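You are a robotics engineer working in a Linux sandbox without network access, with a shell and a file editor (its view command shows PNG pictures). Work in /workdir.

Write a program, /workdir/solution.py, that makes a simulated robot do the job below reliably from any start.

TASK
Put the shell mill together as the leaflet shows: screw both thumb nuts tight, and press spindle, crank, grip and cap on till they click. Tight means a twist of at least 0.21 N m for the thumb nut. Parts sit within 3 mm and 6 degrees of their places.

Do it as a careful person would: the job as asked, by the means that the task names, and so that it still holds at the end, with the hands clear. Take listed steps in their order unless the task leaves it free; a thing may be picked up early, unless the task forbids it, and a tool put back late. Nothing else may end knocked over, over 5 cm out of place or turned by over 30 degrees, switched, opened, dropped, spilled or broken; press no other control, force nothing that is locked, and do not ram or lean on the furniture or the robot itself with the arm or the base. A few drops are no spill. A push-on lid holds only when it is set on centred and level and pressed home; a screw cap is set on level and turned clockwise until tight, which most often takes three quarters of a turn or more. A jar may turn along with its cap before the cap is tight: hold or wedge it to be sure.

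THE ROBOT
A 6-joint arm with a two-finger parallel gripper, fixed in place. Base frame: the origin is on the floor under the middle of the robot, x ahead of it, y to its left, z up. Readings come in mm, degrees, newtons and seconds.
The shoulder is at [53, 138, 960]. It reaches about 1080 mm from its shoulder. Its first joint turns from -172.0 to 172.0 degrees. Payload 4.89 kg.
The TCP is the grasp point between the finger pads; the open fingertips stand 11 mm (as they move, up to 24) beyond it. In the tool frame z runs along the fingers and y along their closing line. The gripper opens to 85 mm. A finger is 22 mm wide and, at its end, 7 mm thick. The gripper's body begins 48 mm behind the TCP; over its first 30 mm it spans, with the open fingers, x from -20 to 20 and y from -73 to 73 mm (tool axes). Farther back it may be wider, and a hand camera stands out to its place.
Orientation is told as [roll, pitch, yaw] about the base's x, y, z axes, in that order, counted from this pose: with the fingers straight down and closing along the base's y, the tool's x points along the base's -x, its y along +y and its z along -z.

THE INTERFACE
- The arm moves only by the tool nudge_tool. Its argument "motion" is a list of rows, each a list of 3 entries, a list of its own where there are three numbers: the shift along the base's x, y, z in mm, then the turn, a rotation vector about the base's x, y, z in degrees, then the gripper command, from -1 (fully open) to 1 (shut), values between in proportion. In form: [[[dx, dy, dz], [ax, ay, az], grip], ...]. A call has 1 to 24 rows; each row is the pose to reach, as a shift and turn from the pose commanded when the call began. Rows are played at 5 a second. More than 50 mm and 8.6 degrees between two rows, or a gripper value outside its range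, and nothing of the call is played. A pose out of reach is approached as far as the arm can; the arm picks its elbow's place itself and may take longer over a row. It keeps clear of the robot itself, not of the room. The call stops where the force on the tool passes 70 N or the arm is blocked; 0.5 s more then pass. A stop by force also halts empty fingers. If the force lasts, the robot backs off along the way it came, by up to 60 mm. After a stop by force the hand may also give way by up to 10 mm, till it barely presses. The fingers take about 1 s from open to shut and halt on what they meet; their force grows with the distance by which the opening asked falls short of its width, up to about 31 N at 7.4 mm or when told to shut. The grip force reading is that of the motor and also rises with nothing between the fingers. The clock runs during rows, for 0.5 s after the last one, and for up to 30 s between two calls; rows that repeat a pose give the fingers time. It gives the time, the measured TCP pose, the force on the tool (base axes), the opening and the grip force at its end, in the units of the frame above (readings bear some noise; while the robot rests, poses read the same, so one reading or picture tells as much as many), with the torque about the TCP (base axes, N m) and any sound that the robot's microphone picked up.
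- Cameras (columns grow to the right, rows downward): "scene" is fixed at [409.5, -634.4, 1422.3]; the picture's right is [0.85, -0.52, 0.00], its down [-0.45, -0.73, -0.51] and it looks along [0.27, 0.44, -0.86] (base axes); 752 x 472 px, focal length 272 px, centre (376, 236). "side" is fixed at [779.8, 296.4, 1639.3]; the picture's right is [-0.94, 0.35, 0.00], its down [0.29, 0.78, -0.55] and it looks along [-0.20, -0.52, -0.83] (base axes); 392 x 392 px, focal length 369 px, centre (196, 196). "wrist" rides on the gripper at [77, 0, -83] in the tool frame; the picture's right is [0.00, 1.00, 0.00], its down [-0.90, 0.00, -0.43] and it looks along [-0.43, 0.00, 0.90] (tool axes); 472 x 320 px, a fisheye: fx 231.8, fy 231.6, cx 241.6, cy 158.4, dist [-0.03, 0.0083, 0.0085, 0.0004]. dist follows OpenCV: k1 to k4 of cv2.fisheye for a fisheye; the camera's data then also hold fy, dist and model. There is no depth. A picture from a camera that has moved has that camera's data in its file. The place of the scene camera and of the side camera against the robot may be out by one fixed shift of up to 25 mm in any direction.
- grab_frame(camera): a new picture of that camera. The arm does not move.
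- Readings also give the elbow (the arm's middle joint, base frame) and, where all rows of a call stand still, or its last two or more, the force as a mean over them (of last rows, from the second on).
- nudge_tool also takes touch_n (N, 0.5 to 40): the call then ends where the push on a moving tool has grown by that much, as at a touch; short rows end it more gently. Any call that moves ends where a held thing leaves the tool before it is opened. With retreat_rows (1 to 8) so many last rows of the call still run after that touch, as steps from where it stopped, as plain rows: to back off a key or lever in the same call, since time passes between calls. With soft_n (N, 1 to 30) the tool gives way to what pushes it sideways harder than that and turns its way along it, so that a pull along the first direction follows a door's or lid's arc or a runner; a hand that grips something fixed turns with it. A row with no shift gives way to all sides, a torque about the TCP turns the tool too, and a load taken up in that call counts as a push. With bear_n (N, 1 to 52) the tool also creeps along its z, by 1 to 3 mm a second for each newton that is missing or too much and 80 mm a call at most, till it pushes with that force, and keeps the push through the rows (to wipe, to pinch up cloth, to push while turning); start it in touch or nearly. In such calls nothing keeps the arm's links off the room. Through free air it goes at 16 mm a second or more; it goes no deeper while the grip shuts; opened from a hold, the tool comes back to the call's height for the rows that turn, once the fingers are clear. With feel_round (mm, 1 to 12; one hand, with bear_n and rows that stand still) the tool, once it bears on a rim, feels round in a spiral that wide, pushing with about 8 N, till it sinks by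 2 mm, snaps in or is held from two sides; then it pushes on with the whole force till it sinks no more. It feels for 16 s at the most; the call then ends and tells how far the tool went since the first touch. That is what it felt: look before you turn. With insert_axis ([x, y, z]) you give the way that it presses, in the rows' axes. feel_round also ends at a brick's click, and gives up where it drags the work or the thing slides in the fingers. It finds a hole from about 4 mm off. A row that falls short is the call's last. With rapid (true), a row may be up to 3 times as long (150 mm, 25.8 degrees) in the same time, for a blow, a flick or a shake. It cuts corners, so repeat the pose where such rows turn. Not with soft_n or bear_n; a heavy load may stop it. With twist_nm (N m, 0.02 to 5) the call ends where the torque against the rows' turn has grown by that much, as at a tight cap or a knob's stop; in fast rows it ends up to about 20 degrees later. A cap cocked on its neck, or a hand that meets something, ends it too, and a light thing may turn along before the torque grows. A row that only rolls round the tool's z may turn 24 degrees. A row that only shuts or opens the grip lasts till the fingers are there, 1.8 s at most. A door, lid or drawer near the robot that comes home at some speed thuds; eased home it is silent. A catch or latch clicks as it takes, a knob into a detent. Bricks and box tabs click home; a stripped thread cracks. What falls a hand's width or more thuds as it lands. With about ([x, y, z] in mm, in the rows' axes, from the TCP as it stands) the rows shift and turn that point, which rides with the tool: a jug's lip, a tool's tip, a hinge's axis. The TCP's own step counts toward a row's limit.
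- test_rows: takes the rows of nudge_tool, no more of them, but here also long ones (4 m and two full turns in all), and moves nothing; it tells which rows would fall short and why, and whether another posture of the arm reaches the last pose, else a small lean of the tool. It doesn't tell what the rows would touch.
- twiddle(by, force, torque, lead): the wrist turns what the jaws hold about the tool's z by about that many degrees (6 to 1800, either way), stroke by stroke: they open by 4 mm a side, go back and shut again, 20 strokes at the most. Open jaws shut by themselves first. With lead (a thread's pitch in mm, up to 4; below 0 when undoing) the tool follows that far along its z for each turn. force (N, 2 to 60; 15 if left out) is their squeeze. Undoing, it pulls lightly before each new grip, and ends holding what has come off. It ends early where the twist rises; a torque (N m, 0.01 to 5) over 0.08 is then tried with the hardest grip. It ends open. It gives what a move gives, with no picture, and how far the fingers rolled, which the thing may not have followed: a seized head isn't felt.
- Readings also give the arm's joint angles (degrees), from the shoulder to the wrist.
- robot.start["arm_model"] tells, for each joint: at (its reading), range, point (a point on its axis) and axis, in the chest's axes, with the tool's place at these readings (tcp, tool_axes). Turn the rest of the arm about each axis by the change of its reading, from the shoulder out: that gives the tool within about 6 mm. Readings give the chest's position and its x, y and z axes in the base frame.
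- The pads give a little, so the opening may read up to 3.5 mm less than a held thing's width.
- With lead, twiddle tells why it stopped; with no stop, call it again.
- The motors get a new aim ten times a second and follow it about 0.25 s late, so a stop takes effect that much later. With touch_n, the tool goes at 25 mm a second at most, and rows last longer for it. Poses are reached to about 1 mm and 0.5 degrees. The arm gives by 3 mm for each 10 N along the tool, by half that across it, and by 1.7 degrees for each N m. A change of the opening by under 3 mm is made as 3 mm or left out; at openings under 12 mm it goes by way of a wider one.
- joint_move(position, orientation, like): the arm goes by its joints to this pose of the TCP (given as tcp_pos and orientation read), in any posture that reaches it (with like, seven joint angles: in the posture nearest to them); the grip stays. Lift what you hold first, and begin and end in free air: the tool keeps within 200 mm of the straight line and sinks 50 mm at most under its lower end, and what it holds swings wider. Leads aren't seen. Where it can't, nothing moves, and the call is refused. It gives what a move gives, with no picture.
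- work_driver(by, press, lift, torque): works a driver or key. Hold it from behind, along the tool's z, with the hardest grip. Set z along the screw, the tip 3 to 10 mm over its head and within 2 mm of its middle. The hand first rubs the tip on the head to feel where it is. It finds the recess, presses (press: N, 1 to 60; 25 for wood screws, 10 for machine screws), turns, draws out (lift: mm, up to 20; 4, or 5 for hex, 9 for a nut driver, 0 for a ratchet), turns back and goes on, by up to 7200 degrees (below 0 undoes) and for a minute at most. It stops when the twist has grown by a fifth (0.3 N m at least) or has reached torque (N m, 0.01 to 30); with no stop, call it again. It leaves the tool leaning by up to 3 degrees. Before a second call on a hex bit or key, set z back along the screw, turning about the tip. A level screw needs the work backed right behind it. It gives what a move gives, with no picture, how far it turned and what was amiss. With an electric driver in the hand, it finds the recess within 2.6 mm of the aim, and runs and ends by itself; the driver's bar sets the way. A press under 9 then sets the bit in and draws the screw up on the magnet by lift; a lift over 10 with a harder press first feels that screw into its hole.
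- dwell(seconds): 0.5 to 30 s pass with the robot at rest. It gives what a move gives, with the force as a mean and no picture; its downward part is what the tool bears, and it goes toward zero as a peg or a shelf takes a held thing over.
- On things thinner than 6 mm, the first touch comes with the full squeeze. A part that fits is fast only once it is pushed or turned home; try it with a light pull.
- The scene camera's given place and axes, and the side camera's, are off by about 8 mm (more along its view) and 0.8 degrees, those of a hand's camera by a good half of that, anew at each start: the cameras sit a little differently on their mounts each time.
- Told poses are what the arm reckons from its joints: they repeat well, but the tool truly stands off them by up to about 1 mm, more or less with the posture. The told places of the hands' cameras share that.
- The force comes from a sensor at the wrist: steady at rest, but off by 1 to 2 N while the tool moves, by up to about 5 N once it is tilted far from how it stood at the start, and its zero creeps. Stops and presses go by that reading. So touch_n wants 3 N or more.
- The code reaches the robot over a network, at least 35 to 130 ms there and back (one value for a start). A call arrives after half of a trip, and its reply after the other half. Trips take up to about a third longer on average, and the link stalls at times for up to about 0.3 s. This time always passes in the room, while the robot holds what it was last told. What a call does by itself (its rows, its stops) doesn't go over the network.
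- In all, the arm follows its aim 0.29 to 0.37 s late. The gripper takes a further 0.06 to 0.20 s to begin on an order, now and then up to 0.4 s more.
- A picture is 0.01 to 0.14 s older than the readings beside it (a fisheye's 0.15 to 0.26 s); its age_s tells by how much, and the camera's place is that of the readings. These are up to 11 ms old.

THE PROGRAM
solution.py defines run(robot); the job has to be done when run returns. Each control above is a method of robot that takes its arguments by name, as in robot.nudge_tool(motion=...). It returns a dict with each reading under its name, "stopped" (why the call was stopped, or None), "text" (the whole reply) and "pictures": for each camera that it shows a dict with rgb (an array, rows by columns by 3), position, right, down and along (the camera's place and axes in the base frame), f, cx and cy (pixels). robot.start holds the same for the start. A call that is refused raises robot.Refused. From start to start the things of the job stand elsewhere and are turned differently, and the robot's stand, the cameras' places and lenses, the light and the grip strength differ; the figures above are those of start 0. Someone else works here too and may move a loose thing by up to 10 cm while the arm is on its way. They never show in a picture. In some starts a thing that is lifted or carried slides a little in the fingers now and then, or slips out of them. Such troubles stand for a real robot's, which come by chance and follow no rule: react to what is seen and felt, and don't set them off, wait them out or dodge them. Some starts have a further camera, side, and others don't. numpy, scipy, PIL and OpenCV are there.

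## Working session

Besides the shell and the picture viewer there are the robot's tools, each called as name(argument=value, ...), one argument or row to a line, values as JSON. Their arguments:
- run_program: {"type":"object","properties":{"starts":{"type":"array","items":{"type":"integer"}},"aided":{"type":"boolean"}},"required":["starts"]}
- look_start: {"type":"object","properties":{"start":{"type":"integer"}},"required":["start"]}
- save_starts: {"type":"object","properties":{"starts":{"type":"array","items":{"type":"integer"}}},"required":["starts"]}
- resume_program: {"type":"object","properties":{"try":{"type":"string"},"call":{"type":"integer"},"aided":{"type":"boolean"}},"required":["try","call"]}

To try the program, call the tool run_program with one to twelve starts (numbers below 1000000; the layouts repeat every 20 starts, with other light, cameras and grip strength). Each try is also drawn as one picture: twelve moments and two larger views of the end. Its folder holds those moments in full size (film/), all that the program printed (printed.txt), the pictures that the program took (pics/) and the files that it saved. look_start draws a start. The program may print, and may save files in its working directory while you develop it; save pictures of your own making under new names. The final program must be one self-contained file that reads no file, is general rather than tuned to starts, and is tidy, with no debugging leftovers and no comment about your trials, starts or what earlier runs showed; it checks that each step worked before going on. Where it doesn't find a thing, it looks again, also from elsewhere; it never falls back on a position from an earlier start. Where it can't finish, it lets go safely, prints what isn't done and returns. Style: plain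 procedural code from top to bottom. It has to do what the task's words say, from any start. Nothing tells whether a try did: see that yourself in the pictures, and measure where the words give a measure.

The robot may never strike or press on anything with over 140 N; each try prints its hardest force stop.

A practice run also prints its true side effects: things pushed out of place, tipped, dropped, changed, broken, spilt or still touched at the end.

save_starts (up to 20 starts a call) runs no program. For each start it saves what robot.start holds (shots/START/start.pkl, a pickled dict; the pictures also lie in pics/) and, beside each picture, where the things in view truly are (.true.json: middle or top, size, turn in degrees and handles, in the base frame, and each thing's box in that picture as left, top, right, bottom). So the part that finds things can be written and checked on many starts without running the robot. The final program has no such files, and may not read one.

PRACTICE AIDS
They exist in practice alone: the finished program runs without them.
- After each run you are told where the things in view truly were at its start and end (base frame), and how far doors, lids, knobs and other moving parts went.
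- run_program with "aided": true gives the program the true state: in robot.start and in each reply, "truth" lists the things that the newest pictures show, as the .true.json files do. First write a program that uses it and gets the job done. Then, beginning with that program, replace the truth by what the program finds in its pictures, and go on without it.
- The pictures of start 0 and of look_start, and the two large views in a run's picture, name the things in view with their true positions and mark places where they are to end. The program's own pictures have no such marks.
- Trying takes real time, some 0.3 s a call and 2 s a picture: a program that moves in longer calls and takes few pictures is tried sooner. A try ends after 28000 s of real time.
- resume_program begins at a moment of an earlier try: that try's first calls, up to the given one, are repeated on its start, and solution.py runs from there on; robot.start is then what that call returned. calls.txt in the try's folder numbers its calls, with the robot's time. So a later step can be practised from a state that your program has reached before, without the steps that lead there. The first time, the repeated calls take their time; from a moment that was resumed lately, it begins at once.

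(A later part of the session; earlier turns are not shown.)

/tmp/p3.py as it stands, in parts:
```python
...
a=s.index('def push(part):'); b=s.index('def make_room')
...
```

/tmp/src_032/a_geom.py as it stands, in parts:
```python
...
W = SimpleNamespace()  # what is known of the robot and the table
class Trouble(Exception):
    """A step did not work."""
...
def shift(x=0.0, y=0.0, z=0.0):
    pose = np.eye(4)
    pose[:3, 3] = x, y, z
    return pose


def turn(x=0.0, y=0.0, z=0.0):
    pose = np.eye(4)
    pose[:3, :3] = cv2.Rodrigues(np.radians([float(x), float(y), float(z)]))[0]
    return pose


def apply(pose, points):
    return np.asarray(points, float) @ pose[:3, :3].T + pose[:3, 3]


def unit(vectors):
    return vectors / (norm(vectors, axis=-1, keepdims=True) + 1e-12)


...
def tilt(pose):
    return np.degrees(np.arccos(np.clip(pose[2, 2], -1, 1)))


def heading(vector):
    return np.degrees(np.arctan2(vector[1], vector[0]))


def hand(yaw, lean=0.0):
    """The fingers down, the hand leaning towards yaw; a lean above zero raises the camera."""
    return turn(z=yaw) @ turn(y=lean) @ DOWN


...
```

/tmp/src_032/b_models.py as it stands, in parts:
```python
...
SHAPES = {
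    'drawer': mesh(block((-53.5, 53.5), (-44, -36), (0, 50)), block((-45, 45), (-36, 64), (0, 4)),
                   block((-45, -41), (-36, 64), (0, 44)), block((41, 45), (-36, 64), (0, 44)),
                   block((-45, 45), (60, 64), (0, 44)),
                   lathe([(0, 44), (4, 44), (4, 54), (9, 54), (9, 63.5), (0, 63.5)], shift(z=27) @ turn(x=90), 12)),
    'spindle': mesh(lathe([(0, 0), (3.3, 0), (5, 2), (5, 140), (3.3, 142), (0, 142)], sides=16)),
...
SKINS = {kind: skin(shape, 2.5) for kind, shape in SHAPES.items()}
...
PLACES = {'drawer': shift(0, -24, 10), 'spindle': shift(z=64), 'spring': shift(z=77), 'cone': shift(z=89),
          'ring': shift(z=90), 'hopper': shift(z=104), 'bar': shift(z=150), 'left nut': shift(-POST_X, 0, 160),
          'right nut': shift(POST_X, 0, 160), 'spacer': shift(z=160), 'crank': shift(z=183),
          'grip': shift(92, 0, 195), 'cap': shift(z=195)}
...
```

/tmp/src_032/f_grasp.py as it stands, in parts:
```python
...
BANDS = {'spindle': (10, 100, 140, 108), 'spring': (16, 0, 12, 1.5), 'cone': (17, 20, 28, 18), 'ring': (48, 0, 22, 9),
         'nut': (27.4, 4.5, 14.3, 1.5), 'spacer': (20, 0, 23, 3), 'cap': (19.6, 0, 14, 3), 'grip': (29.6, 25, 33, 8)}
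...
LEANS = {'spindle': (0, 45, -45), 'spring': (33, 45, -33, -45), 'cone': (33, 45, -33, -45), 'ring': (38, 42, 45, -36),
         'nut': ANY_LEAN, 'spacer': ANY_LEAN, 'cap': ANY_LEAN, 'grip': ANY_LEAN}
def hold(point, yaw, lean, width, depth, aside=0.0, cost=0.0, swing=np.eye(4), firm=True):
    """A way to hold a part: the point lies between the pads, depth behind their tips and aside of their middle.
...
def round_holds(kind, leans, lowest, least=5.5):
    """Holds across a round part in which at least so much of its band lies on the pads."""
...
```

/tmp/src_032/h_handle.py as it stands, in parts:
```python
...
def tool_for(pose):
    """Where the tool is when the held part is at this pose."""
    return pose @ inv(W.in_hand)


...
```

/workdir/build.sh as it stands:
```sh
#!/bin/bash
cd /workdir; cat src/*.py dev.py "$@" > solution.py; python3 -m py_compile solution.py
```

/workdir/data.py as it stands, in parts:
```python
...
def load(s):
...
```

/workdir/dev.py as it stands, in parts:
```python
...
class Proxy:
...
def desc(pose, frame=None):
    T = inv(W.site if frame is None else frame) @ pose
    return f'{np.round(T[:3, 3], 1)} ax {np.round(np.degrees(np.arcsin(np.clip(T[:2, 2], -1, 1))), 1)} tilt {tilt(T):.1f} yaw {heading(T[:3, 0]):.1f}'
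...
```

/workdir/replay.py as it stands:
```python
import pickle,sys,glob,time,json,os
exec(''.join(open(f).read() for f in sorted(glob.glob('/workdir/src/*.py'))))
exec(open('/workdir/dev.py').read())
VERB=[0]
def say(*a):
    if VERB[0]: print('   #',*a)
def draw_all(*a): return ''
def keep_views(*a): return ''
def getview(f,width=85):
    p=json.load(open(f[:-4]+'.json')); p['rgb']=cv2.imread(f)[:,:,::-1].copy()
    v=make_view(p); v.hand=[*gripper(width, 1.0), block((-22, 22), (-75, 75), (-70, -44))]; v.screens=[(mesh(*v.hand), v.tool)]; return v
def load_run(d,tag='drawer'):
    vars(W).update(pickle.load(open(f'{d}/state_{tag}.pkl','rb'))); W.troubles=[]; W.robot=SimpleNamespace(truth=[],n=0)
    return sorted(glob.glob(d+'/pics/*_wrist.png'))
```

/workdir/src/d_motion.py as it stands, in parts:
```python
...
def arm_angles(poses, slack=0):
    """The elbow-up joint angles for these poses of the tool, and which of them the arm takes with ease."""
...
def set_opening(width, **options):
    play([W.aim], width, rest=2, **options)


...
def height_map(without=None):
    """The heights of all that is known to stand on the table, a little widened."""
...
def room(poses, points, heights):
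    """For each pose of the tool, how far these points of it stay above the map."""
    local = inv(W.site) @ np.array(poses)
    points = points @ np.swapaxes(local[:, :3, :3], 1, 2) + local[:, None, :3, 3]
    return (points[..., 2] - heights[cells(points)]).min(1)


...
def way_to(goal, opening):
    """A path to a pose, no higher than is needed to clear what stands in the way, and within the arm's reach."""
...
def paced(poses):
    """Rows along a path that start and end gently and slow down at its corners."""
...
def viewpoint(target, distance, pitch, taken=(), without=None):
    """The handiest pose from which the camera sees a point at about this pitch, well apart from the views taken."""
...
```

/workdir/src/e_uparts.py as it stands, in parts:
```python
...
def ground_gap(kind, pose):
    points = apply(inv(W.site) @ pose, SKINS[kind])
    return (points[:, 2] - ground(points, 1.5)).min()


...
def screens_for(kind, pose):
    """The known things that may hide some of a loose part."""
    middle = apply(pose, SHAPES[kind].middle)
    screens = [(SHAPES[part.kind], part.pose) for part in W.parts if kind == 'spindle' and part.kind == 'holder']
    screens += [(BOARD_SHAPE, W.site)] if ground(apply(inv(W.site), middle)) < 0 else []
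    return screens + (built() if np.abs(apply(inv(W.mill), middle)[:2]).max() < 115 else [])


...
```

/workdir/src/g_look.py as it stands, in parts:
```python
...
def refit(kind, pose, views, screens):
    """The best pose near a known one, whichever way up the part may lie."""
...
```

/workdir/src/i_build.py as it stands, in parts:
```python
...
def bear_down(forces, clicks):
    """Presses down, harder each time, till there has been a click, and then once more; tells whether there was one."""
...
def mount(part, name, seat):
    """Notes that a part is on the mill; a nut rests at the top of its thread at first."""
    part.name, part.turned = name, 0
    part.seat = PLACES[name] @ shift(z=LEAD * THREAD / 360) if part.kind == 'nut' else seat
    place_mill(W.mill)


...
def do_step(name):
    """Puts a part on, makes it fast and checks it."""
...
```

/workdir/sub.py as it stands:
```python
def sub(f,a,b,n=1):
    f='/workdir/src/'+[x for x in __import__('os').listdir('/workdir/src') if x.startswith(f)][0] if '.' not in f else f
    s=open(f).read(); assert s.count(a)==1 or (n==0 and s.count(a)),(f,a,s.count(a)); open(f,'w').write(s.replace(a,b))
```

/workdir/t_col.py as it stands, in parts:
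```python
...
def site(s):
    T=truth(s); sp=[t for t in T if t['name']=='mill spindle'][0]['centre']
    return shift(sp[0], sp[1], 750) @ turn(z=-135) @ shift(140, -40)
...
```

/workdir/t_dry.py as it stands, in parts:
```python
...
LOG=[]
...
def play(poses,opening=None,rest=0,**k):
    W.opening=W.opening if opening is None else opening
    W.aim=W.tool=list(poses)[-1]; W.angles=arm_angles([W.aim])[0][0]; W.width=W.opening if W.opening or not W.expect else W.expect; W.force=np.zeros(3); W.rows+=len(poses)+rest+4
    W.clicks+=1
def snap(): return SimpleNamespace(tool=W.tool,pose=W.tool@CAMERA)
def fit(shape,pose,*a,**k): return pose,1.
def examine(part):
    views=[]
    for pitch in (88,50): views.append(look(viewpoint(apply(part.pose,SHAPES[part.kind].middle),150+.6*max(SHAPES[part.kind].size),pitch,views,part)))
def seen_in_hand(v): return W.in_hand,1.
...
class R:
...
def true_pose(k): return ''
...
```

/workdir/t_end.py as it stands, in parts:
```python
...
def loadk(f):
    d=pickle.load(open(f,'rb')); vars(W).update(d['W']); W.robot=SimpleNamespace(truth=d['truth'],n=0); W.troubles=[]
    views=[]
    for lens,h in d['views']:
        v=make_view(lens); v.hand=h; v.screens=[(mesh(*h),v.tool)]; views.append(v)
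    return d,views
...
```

```bash
cd /workdir; PYTHONPATH=. python3 - <<'EOF'
from sub import sub
sub('g_', '''.any():
            return 0.0
        return np.convolve''', '''.any():
            return 0.55  # between a plain end and a dark one
        return np.convolve''')
sub('f_', "LEANS = {'spindle': (0, 45, -45),", "LEANS = {'spindle': (0, 25, -25),")
sub('f_', '''def fitting_holds(kind):''', '''def slanting_holds():
    """Holds on the lying spindle from which the arm can still raise it; the pads' corners bear its lopsided weight."""
    holds = []
    for z, yaw, lean, under in product((88, 100, 113, 127), (0, 180), (60, -60, 70, -70), (7, 3.9, 3.2)):
        sine, cosine = np.sin(np.radians(abs(lean))), np.cos(np.radians(lean))
        cost = 6 + 2 * (z - 65) * sine * cosine / under
        holds.append(hold((0, 0, z), yaw, lean, 10, (under - 11 * cosine) / sine, cost=cost))
    return holds


def fitting_holds(kind):''')
sub('f_', '''    return round_holds(kind, LEANS[kind], BANDS[kind][3])
''', '''    return round_holds(kind, LEANS[kind], BANDS[kind][3]) + (slanting_holds() if kind == 'spindle' else [])
''')
sub('f_', '''                'spring': (90, 270), 'cone': (90, 270), 'ring': (90, 270)}.get''', '''                'spindle': (90, 120, 60, 45, 135, 15, 165, 0, 180, 345, 195, 240, 300),
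                'spring': (90, 270), 'cone': (90, 270), 'ring': (90, 270)}.get''')
sub('f_', '''        fits &= arm_angles(W.mill @ shift(z=entry + 30) @ seats @ grasp.pose)[1]''', '''        fits &= arm_angles(W.mill @ shift(z=entry + 30) @ seats @ grasp.pose)[1]''')
sub('i_', "bear_down([22] + [30] * 5, part.clicks)", "bear_down((22, 25, 30), part.clicks)")
sub('g_', '''    standing = kind == 'spindle' and tilt(part.pose) < 20
''', '''    standing = kind == 'spindle' and tilt(part.pose) < 20 and abs(ground_gap(kind, part.pose)) < 5
''')
EOF
grep "#" runs/032_start85/log.txt | sed -n '/DROP spindle/,$p' | sed 's/  */ /g' | cut -c1-170 | grep -v kept | head -40
cat > t_end3.py <<'EOF'
exec(open('t_end.py').read().split("if __name__")[0])
for f in sorted(glob.glob('runs/032_*/k*_ex_spindle.pkl')):
    if f.split('/')[1][-2:] not in ('80','85','99'): continue
    d,views=loadk(f); part=d['part']
    t=[t for t in d['truth'] if t['name']=='mill spindle']
    if not t: continue
    t0=time.time(); pose=refit('spindle',part.pose,views[-3:],screens_for('spindle',part.pose))
    print(f[14:21],np.round(t[0]['centre']-apply(part.pose,(0,0,71)),1),np.round(t[0]['centre']-apply(pose,(0,0,71)),1),t[0]['tilt'],round(tilt(pose)),round(time.time()-t0,1))
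EOF
python3 t_end3.py
```

```text
 # set DROP spindle 10 13 [-15.9 7.4 164.9] ax [-0.4 -0.1] tilt 0.4 yaw 136.1 [('spindle', [105.1, -96.8, 12.9], 83, 62.0)]
 # TROUBLE Trouble('dropped')
 # fallen odds spindle 509.5718270690379 
 # fallen spindle [ 80.5 -161.1 58.7] ax [10.1 67.8] tilt 109.6 yaw 39.5 40 0.63 [0.52] TRUTH-off [ 11.4 -2.1 -22. ] tilt 83 
 # examine spindle [ 94.5 -166.2 0.8] ax [ 7.2 82.8] tilt 90.0 yaw 90.2 [0.72 0.54] gap -4.4 TRUTH-off [ 0.9 -1.8 12.2] tilt 83 
 # examine spindle [ 94.6 -165.7 0.5] ax [ 7.1 82.9] tilt 90.1 yaw 84.4 [0.7 0.56 0.58] gap -4.9 TRUTH-off [ 1. -2.2 12.6] tilt 83 
 # examine spindle [ 93.5 -165.7 3.4] ax [ 5.9 83.5] tilt 87.3 yaw -96.0 [0.26 0.55 0.54 0.63] gap -1.6 TRUTH-off [ 3.5 -2.3 6.2] tilt 83 
 # take spindle [ 0. 0. 127.] 188 90 hand tilt 8 26 9.7
 # still there 0.44 [1.25 1.55 0.03]
 # TROUBLE Trouble('the spindle could not be gripped')
 # examine spindle [ 95.4 -165.4 -2.2] ax [ 8. 82.] tilt 90.5 yaw 82.4 [0.68 0.56] gap -8.5 TRUTH-off [-0.9 -2.4 15.7] tilt 83 
 # examine spindle [ 95.1 -164.3 1.3] ax [ 6.9 83.1] tilt 90.2 yaw 84.0 [0.35 0.56 0.68] gap -4.3 TRUTH-off [ 0.7 -3.6 11.9] tilt 83 
 # examine spindle [ 94.9 -164.2 1.1] ax [ 6.9 83.1] tilt 90.0 yaw 115.5 [0.3 0.56 0.66 0.52] gap -4.0 TRUTH-off [ 0.9 -3.8 11.8] tilt 83 
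 # examine bar [161.6 -75.3 0.1] ax [-0. -0.] tilt 0.0 yaw -4.5 [0.77 0.87] gap 0.1 TRUTH-off [-0.5 -1.3 -0.2] tilt 0 
 # take bar [0. 0. 5.] 0 0 hand tilt 0 38 0.0
 # still there 0.76 [-0.17 0.67 0.11]
 # in hand bar [ 0.3 -0.3 -0.5] [ 0.3 -0. -0.1] 0.63 TRUTH-off [ 0.2 -0.7 -0.2] tilt 0
 # set down bar [-223. -83. 0.] ax [ 0. -0.] tilt 0.0 yaw 90.0 hand tilt 0
 # examine spindle [ 69.9 -164.4 9.3] ax [ 2.5 87. ] tilt 91.8 yaw 87.6 [0.18 0.22] gap -0.0 TRUTH-off [-53.7 -51.7 -2.3] tilt 90 
 # TROUBLE Lost('the spindle is not where it was seen')
 # mill [1.5 0.7 0. ] ax [-0. -0.] tilt 0.0 yaw 0.1 False 0.69
 # found spindle [ 87.5 -165.6 8.8] ax [-68.1 21.8] tilt 92.1 yaw 59.4 46
 # examine spindle [ -46. -116.6 4.8] ax [ 67.6 -22.4] tilt 90.3 yaw -23.5 [0.78 0.77] gap -1.0 TRUTH-off [-0.4 -1.5 0.5] tilt 90 
 # take spindle [ 0. 0. 71.] 0 90 hand tilt 0 26 2.0
 # still there 0.79 [0.12 0.06 0.09]
 # in hand spindle [-0.3 -0.5 1.3] [ 0.1 -2.3 -0.4] 0.86 TRUTH-off [ 0.4 -0.6 0.5] tilt 90
 # set down spindle [244.3 41.9 5. ] ax [-30.1 -59.9] tilt 90.0 yaw 149.9 hand tilt 0
 # examine spindle [173.8 -80.8 5.1] ax [29.1 60.9] tilt 90.1 yaw 62.0 [0.79 0.85] gap -0.1 TRUTH-off [ 0.4 -0.8 -0.1] tilt 90 
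 # take spindle [ 0. 0. 71.] 180 90 hand tilt 0 26 0.0
 # still there 0.72 [-0.25 -0.28 -0.27]
 # in hand spindle [-0.5 -0. 1.5] [ 0.2 -5.2 -0.7] 0.77 TRUTH-off [ 0.2 -0.7 -0.1] tilt 90
 # set down spindle [173.7 -79.9 5. ] ax [30.1 59.9] tilt 90.0 yaw -30.1 hand tilt 0
 # examine spindle [173.6 -80.5 5. ] ax [30.3 59.7] tilt 89.7 yaw -120.5 [0.83 0.77] gap -0.1 TRUTH-off [ 0.7 -0.3 -0.5] tilt 90 
 # take spindle [ 0. 0. 71.] 180 90 hand tilt 0 26 0.0
 # still there 0.68 [-0.5 -0.63 -0.03]
 # in hand spindle [-0.8 -0. 1.4] [ 0.4 -6.2 -0.9] 0.78 TRUTH-off [ 0.9 -0.4 -0.5] tilt 90
 # TROUBLE Trouble('the spindle did not come up')
 # fallen odds spindle 274.4213368413807 
 # fallen spindle [183.7 -65.6 -25.6] ax [-11.9 11.6] tilt 16.7 yaw 58.4 1 0.64 [0.6] TRUTH-off [ 38.9 31. -37.5] tilt 90 
 # examine spindle [185.6 -66.3 -25.1] ax [-12.5 12.9] tilt 18.1 yaw 58.3 [0.69 0.15] gap -26.1 TRUTH-off [ 37.8 30.2 -37.5] tilt 90 
80/k104 [ 4.5 12.9  0.2] [ 0.4  0.3 -0.3] 90 90 0.9
80/k120 [ 1.1  0.9 -0.3] [ 1.   1.1 -0.1] 90 89 0.5
80/k150 [ 12.4 -41.6   0.1] [ 1.4  0.9 -1.3] 90 91 0.9
80/k179 [ 16.8 -58.9   1.5] [ 1.2  0.4 -0.3] 90 90 0.7
80/k208 [ 17.6 -63.8   2.1] [1.  0.9 1. ] 90 89 0.5
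80/k210 [ 17.6 -63.8   2.1] [0.8 1.  0.7] 90 89 0.8
80/k221 [57.8 56.4  0.6] [ 58.1 170.9  -1.6] 90 89 0.8
80/k239 [0.9 1.6 0.5] [ 1.2  1.6 -0.1] 90 90 0.5
85/k102 [ -9.5  -6.7 -22. ] [-1.9  0.6 12.2] 83 90 3.7
85/k104 [ -9.5  -6.7 -22. ] [-2.3  0.9 12.6] 83 90 3.9
85/k107 [ -9.5  -6.7 -22. ] [-3.7 -0.8  5.8] 83 92 3.8
85/k116 [-4.2 -0.9  6.2] [-1.2  2.5 15.9] 83 90 0.8
85/k118 [-4.2 -0.9  6.2] [-3.1  2.  11.9] 83 90 2.2
85/k120 [-4.2 -0.9  6.2] [-3.3  2.  11.8] 83 90 2.2
85/k140 [22.7 96.   3.8] [-51.8 149.8   9.1] 90 87 1.4
85/k159 [-2.5  5.8 -1.3] [-0.7  1.4  0.5] 90 90 0.9
85/k176 [-0.4  0.4  0.5] [-0.8  0.3 -0.1] 90 90 0.4
85/k192 [-0.8 -0.2  0.2] [-0.7 -0.3 -0.5] 90 90 0.5
85/k208 [ -5.3 -49.5 -37.5] [ -5.8 -49.  -40.4] 90 18 0.7
85/k210 [ -5.3 -49.5 -37.5] [ 12.2 -19.7  37.4] 90 162 1.1
85/k228 [-0.7  1.3  0.1] [-0.3  1.1  0.2] 90 90 0.5
85/k234 [41.7 42.1  0.2] [ 23.  157.4   5.6] 90 99 1.0
99/k086 [ 1.9  0.1 -4.9] [-0.6 -0.8 -1.9] 97 98 1.4
99/k088 [ 1.9  0.1 -4.9] [-0.5 -0.8 -2.1] 97 98 2.0
99/k105 [ 0.3 -0.2 -1.6] [ 4.8  3.5 -0.2] 90 91 1.0
99/k121 [ 1.1 -0.9 -0. ] [ 0.9 -1.  -0.7] 90 90 0.3
99/k137 [ 1.1 -0.8 -0.7] [4.8 2.9 0.4] 90 91 0.8
99/k153 [ 0.3 -1.6 -0.8] [4.4 2.  0.3] 90 91 0.9
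99/k169 [3.4 1.4 0.6] [-0.3 -0.9 -0.3] 90 90 0.8
99/k185 [ 0.2 -0.8 -0.7] [ 0.6 -0.8 -0.4] 90 90 0.5
99/k201 [ 0.1 -0.7 -0.6] [ 0.2 -1.3 -1.3] 90 90 0.6
99/k217 [ 0.5 -1.9 -1.3] [-0.2 -1.6  0.2] 90 89 0.6
99/k233 [ 0.6 -1.1 -1.1] [ 0.2 -1.2  0.1] 90 90 0.6
99/k249 [ 0.1 -0.9 -0. ] [-0.  -1.1 -1. ] 90 90 0.6
99/k265 [ 0.1 -1.  -0.8] [-0.2 -0.9 -1.1] 90 90 0.6
99/k281 [ 0.3 -0.7 -1.1] [ 4.2  3.4 -0.5] 90 90 1.0
99/k297 [ 0.1 -0.7 -0.5] [ 0.1 -1.5 -0.7] 90 90 0.6
99/k313 [ 0.6 -1.2 -0.9] [ 0.6 -1.2 -1.3] 90 90 0.6
99/k329 [ 0.8 -0.7 -1.3] [ 0.4 -0.5  0. ] 90 89 0.6
99/k345 [ 0.8 -0.5 -0.7] [ 0.8 -0.6 -0.5] 90 90 0.6
99/k361 [ 0.9 -1.2 -0.6] [ 0.5 -1.4 -0.8] 90 90 0.6
99/k377 [ 0.5 -0.8 -0.8] [ 0.6 -0.6 -1.2] 90 90 0.6
99/k393 [ 0.3 -1.1 -1.3] [ 0.3 -0.9 -0.3] 90 90 0.6
99/k409 [-0.1 -0.5 -0.5] [-0.3 -1.  -0.1] 90 89 0.6
99/k425 [ 0.6 -0.3 -1.2] [ 5.6  3.6 -2.4] 90 92 1.0
99/k427 [ 0.6 -0.3 -1.2] [ 5.   3.9 -3.9] 90 87 1.5
99/k438 [ 4.   1.9 -4.1] [ 0.6 -1.7 -0.8] 90 90 0.9
99/k454 [ 2.   0.3 -0.7] [-0.4 -1.2 -1.4] 90 89 0.6
99/k470 [ 2.   1.3 -1.7] [ 4.6  3.1 -0.1] 90 92 0.6
99/k486 [ 2.7  1.6 -0. ] [ 0.3 -1.1 -1.5] 90 91 0.6
99/k502 [ 1.  -2.  -1.6] [ 0.2 -1.4 -0.8] 90 90 0.7
99/k518 [ 1.2 -0.7 -4. ] [ 0.7 -0.4 -0.6] 90 90 0.6
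99/k548 [-0.2 -1.4 -0.7] [ 0.5 -1.4 -0.2] 90 89 0.5
99/k564 [ 0.2 -0.8 -1.1] [-0.3 -1.  -0.9] 90 90 0.6
99/k580 [ 0.3 -1.4 -0.8] [ 0.1 -1.4 -0.9] 90 90 0.6
99/k596 [ 0.2 -0.6 -0.8] [ 0.1 -0.7 -0.5] 90 90 0.6
99/k612 [ 0.7 -1.2 -0.5] [-0.2 -0.6 -2. ] 90 91 0.6
99/k628 [-0.4  0.  -2.7] [-0.1 -1.1 -1.1] 90 90 0.6
```

```bash
cd /workdir; PYTHONPATH=. python3 - <<'EOF'
from sub import sub
sub('d_', '''    for view in taken:
        costs += 25 * (unit(eyes - target) @ unit(view.pose[:3, 3] - target) > np.cos(np.radians(32)))
''', '''    counts = part.pose[:3, :2 if part.kind == 'spindle' else 3]  # a step along a rod shows nothing new of it
    for view in taken:
        costs += 25 * (unit((eyes - target) @ counts) @ unit((view.pose[:3, 3] - target) @ counts) > np.cos(np.radians(32)))
''')
sub('d_', '''def viewpoint(target, distance, pitch, taken=(), without=None):
    """The handiest pose from which the camera sees a point at about this pitch, well apart from the views taken."""
''', '''def viewpoint(part, distance, pitch, taken):
    """The handiest pose from which the camera sees a part at about this pitch, well apart from the views taken."""
    target = apply(part.pose, SHAPES[part.kind].middle)
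''')
sub('d_', "cv2.dilate(height_map(without), np.ones((7, 7)", "cv2.dilate(height_map(without=part), np.ones((7, 7)")
sub('g_', "viewpoint(apply(part.pose, shape.middle), 150 + 0.6 * max(shape.size), pitch, views, part)", "viewpoint(part, 150 + 0.6 * max(shape.size), pitch, views)")
sub('i_', "viewpoint(apply(part.pose, shape.middle), 200, pitch, views, part)", "viewpoint(part, 200, pitch, views)")
EOF
sed -i 's/viewpoint(apply(part.pose,SHAPES\[part.kind\].middle),150+.6\*max(SHAPES\[part.kind\].size),pitch,views,part)/viewpoint(part,150+.6*max(SHAPES[part.kind].size),pitch,views)/' t_dry.py
cat > t_sp3.py <<'EOF'
import sys
exec(open('t_dry.py').read().split("if __name__")[0])
def say(*a):
    if a[0] in ('set down','TROUBLE','push','take') and a[1]=='spindle': LOG.append(' '.join(str(x) for x in a))
rng=np.random.default_rng(1)
for s in map(int,sys.argv[2:]):
  for rep in range(2):
    vars(W).update(pickle.load(open(f'v/world{s}.pkl','rb'))); W.robot=R(); W.fallen=None; W.troubles=[]; W.searches=0; W.random=np.random.default_rng(0); [setattr(p,'bad_holds',[]) for p in W.parts]; W.opening=85; W.expect=0; W.clicks=0; W.rows=0; LOG.clear(); t0=time.time()
    play([W.site@shift(300,-50,227)@hand(0)])
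    mount([p for p in W.parts if p.kind=='drawer'][0],'drawer',PLACES['drawer'])
    sp=[p for p in W.parts if p.kind=='spindle'][0]; H=height_map(without=sp)
    while 1:
        p=W.site@shift(rng.uniform(-300,200),rng.uniform(-170,150),5)@turn(z=rng.uniform(0,360))@turn(y=90)@shift(z=-71)
        p=shift(z=-ground_gap('spindle',p))@p
        if room([p],SKINS['spindle'],H)[0]>-.5: break
    sp.pose=p; d=desc(p)
    try: do_step('spindle'); r='ok seat yaw %d'%((heading(sp.seat[:3,0])+W.grasp.yaw)%360)
    except Trouble as t: r='!!! '+str(t)
    print(s,d,r,f'{time.time()-t0:.0f}s'); print('\n'.join('     '+l for l in LOG),flush=True)
EOF
cat both.sh; ./both.sh t_sp3.py x 2>&1 | cut -c1-150
```

```text
#!/bin/bash
# both.sh script arg : runs layouts 0-9 and 10-19 in parallel
export OMP_NUM_THREADS=1 OPENBLAS_NUM_THREADS=1
python3 "$@" $(seq 0 9) > /tmp/a.txt 2>&1 & python3 "$@" $(seq 10 19) > /tmp/b.txt 2>&1; wait; cat /tmp/a.txt /tmp/b.txt | sed 's/  */ /g'
0 [ 237.2 -103.1 5. ] ax [-62.4 27.6] tilt 90.0 yaw 152.4 !!! the fingers have no room at the spindle 3s
 take spindle [ 0. 0. 85.] 0 90 hand tilt 0 18 1.8
 set down spindle [-146. -54.2 5. ] ax [-60. 30.] tilt 90.0 yaw 150.0 hand tilt 0
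0 [-217.2 88. 5. ] ax [-76.3 -13.7] tilt 90.0 yaw -166.3 ok seat yaw 59 2s
 take spindle [ 0. 0. 88.] 0 70 hand tilt 20 26 9.8
1 [ -15. -167.7 5. ] ax [-55.1 34.9] tilt 90.0 yaw 145.1 ok seat yaw 119 2s
 take spindle [ 0. 0. 88.] 0 60 hand tilt 30 26 11.1
1 [-230.3 -6.2 5. ] ax [83.1 -6.9] tilt 90.0 yaw -6.9 !!! the fingers have no room at the spindle 3s
 take spindle [ 0. 0. 85.] 0 90 hand tilt 0 26 1.8
 set down spindle [-293.4 -35. 5. ] ax [90. 0.] tilt 90.0 yaw -0.0 hand tilt 0
2 [-231.3 -105.3 5. ] ax [ 79.2 -10.8] tilt 90.0 yaw -10.8 ok seat yaw 90 2s
 take spindle [ 0. 0. 88.] 0 70 hand tilt 20 26 9.8
2 [-211.5 -18.8 5. ] ax [-75.4 14.6] tilt 90.0 yaw 165.4 ok seat yaw 90 2s
 take spindle [ 0. 0. 88.] 0 70 hand tilt 20 26 9.8
3 [-247.9 -87.9 5. ] ax [ 37.9 -52.1] tilt 90.0 yaw -52.1 ok seat yaw 59 2s
 take spindle [ 0. 0. 88.] 0 70 hand tilt 20 26 9.8
3 [200.5 98. -5. ] ax [-79.9 10.1] tilt 90.0 yaw 169.9 !!! the fingers have no room at the spindle 2s
 take spindle [ 0. 0. 71.] 180 90 hand tilt 0 18 0.0
 set down spindle [-171.8 -22. 5. ] ax [-30. -60.] tilt 90.0 yaw -120.0 hand tilt 0
4 [-119.7 -111.4 5. ] ax [-37.5 -52.5] tilt 90.0 yaw -127.5 ok seat yaw 240 1s
 take spindle [ 0. 0. 88.] 180 70 hand tilt 20 26 9.8
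4 [-216.5 101.4 5. ] ax [ 19.8 -70.2] tilt 90.0 yaw -70.2 ok seat yaw 240 1s
 take spindle [ 0. 0. 113.] 180 70 hand tilt 20 26 13.9
5 [-194.2 7. 5. ] ax [13.8 76.2] tilt 90.0 yaw 76.2 !!! the fingers have no room at the spindle 2s
 take spindle [ 0. 0. 85.] 0 90 hand tilt 0 26 1.8
 set down spindle [-271. -105.4 5. ] ax [ 0. 90.] tilt 90.0 yaw 90.0 hand tilt 0
5 [-188.8 -114.8 5. ] ax [-24. 66.] tilt 90.0 yaw 114.0 ok seat yaw 59 1s
 take spindle [ 0. 0. 88.] 0 70 hand tilt 20 26 9.8
6 [-234.6 -119.7 5. ] ax [-61.6 28.4] tilt 90.0 yaw 151.6 ok seat yaw 119 2s
 take spindle [ 0. 0. 88.] 0 70 hand tilt 20 26 9.8
6 [-195.2 -15.9 5. ] ax [-47. 43.] tilt 90.0 yaw 137.0 ok seat yaw 119 1s
 take spindle [ 0. 0. 88.] 0 70 hand tilt 20 26 9.8
7 [-269.3 -16.7 5. ] ax [ 4.7 -85.3] tilt 90.0 yaw -85.3 ok seat yaw 300 1s
 take spindle [ 0. 0. 88.] 180 70 hand tilt 20 26 9.8
7 [-230.2 -174.4 5. ] ax [-12.2 77.8] tilt 90.0 yaw 102.2 ok seat yaw 119 1s
 take spindle [ 0. 0. 88.] 0 70 hand tilt 20 26 9.8
8 [130.8 -59.5 5. ] ax [ -5.9 -84.1] tilt 90.0 yaw -95.9 ok seat yaw 300 1s
 take spindle [ 0. 0. 88.] 180 70 hand tilt 20 26 9.8
8 [-214.1 -114.9 5. ] ax [ 6.5 83.5] tilt 90.0 yaw 83.5 ok seat yaw 119 1s
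 take spindle [ 0. 0. 88.] 0 70 hand tilt 20 26 9.8
9 [-203.1 217.1 5. ] ax [ 3. -87.] tilt 90.0 yaw -87.0 !!! the fingers have no room at the spindle 2s
 take spindle [ 0. 0. 71.] 180 90 hand tilt 0 26 0.0
 set down spindle [-290.2 10. 5. ] ax [ 30. -60.] tilt 90.0 yaw -60.0 hand tilt 0
9 [-170.5 -71.8 5. ] ax [-67.7 -22.3] tilt 90.0 yaw -157.7 ok seat yaw 59 1s
 take spindle [ 0. 0. 88.] 0 70 hand tilt 20 26 9.8
10 [-217.2 88. 5. ] ax [-76.3 -13.7] tilt 90.0 yaw -166.3 ok seat yaw 90 1s
 take spindle [ 0. 0. 88.] 0 70 hand tilt 20 26 9.8
10 [-198.4 -15.1 5. ] ax [ 0.1 -89.9] tilt 90.0 yaw -89.9 ok seat yaw 300 1s
 take spindle [ 0. 0. 88.] 180 70 hand tilt 20 26 9.8
11 [-230.3 -6.2 5. ] ax [83.1 -6.9] tilt 90.0 yaw -6.9 !!! the fingers have no room at the spindle 2s
 take spindle [ 0. 0. 71.] 0 90 hand tilt 0 26 0.0
 set down spindle [-293.4 -35. 5. ] ax [90. -0.] tilt 90.0 yaw -0.0 hand tilt 0
11 [-231.3 -105.3 5. ] ax [ 79.2 -10.8] tilt 90.0 yaw -10.8 ok seat yaw 59 1s
 take spindle [ 0. 0. 88.] 0 60 hand tilt 30 26 11.1
12 [-211.5 -18.8 5. ] ax [-75.4 14.6] tilt 90.0 yaw 165.4 ok seat yaw 119 1s
 take spindle [ 0. 0. 127.] 0 70 hand tilt 20 26 16.2
12 [-311.5 92. 5. ] ax [ 36.9 -53.1] tilt 90.0 yaw -53.0 ok seat yaw 300 1s
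 take spindle [ 0. 0. 88.] 180 70 hand tilt 20 26 9.8
13 [-247.9 -87.9 5. ] ax [ 37.9 -52.1] tilt 90.0 yaw -52.1 ok seat yaw 59 1s
 take spindle [ 0. 0. 88.] 0 70 hand tilt 20 26 9.8
13 [-119.7 -111.4 5. ] ax [-37.5 -52.5] tilt 90.0 yaw -127.5 ok seat yaw 59 1s
 take spindle [ 0. 0. 88.] 0 70 hand tilt 20 26 9.8
14 [-216.5 101.4 5. ] ax [ 19.8 -70.2] tilt 90.0 yaw -70.2 ok seat yaw 240 1s
 take spindle [ 0. 0. 113.] 180 70 hand tilt 20 26 13.9
14 [-349.8 80.1 5. ] ax [ 60.9 -29.1] tilt 90.0 yaw -29.1 ok seat yaw 240 1s
 take spindle [ 0. 0. 88.] 180 60 hand tilt 30 26 11.1
15 [-194.2 7. 5. ] ax [13.8 76.2] tilt 90.0 yaw 76.2 !!! the fingers have no room at the spindle 2s
 take spindle [ 0. 0. 85.] 0 90 hand tilt 0 26 1.8
 set down spindle [-219.8 -80. 5. ] ax [-30. 60.] tilt 90.0 yaw 120.0 hand tilt 0
15 [-188.8 -114.8 5. ] ax [-24. 66.] tilt 90.0 yaw 114.0 ok seat yaw 119 1s
 take spindle [ 0. 0. 88.] 0 70 hand tilt 20 26 9.8
16 [-195.2 -15.9 5. ] ax [-47. 43.] tilt 90.0 yaw 137.0 ok seat yaw 90 1s
 take spindle [ 0. 0. 88.] 0 60 hand tilt 30 26 11.1
16 [-269.3 -16.7 5. ] ax [ 4.7 -85.3] tilt 90.0 yaw -85.3 ok seat yaw 120 1s
 take spindle [ 0. 0. 88.] 180 60 hand tilt 30 26 11.1
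17 [-230.2 -174.4 5. ] ax [-12.2 77.8] tilt 90.0 yaw 102.2 ok seat yaw 119 1s
 take spindle [ 0. 0. 88.] 0 70 hand tilt 20 26 9.8
17 [130.8 -59.5 5. ] ax [ -5.9 -84.1] tilt 90.0 yaw -95.9 ok seat yaw 240 1s
 take spindle [ 0. 0. 88.] 180 70 hand tilt 20 26 9.8
18 [-214.1 -114.9 5. ] ax [ 6.5 83.5] tilt 90.0 yaw 83.5 ok seat yaw 59 1s
 take spindle [ 0. 0. 88.] 0 70 hand tilt 20 26 9.8
18 [-170.5 -71.8 5. ] ax [-67.7 -22.3] tilt 90.0 yaw -157.7 ok seat yaw 59 1s
 take spindle [ 0. 0. 88.] 0 70 hand tilt 20 26 9.8
19 [-193.6 155.8 -5. ] ax [-75.6 -14.4] tilt 90.0 yaw -165.6 ok seat yaw 119 1s
 take spindle [ 0. 0. 88.] 0 70 hand tilt 20 26 9.8
19 [-250.7 -47. 5. ] ax [-27.1 -62.9] tilt 90.0 yaw -117.1 ok seat yaw 300 1s
 take spindle [ 0. 0. 88.] 180 70 hand tilt 20 26 9.8
```

```bash
cd /workdir; cat > exp_spindle.py <<'EOF'
_hover, _do = hover, do_step
def hover(pose):
    if W.step == 'spindle' and W.drops:
        W.drops -= 1
        rows = paced(way_to(tool_for(W.mill @ pose), W.opening)); k = int(len(rows) * W.dice.uniform(.0, .85)) + 1
        play(rows[:k]); set_opening(W.width + 14); snap()
        say('set DROP', k, len(rows), desc(W.tool @ W.in_hand), true_pose(W.held.kind))
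        raise Trouble('dropped')
    _hover(pose)
def do_step(name):
    W.step = name
    if name == 'spring': raise RuntimeError('end of experiment')
    if len(W.troubles) > 6: raise RuntimeError(repr(W.troubles[-1]))
    _do(name)
_run = run
def run(robot):
    W.dice = np.random.default_rng(int(abs(robot.start['pictures']['scene']['position'][0]) * 1000))
    W.drops = 1 + (W.dice.uniform() < .35)
    _run(Proxy(robot))
EOF
./build.sh exp_spindle.py; cp -r src /tmp/src_034; sed -i "s/^def examine(part):/def examine(part):\n    if part.kind=='spindle' and tilt(part.pose)>60: part.pose=part.pose@turn(z=heading(part.pose[2,:2])); part.pose=shift(z=-ground_gap('spindle',part.pose))@part.pose/" t_dry.py; (./both.sh t_sp3.py x > /tmp/sp3.txt 2>&1 &)
```

```text
(no output)
```

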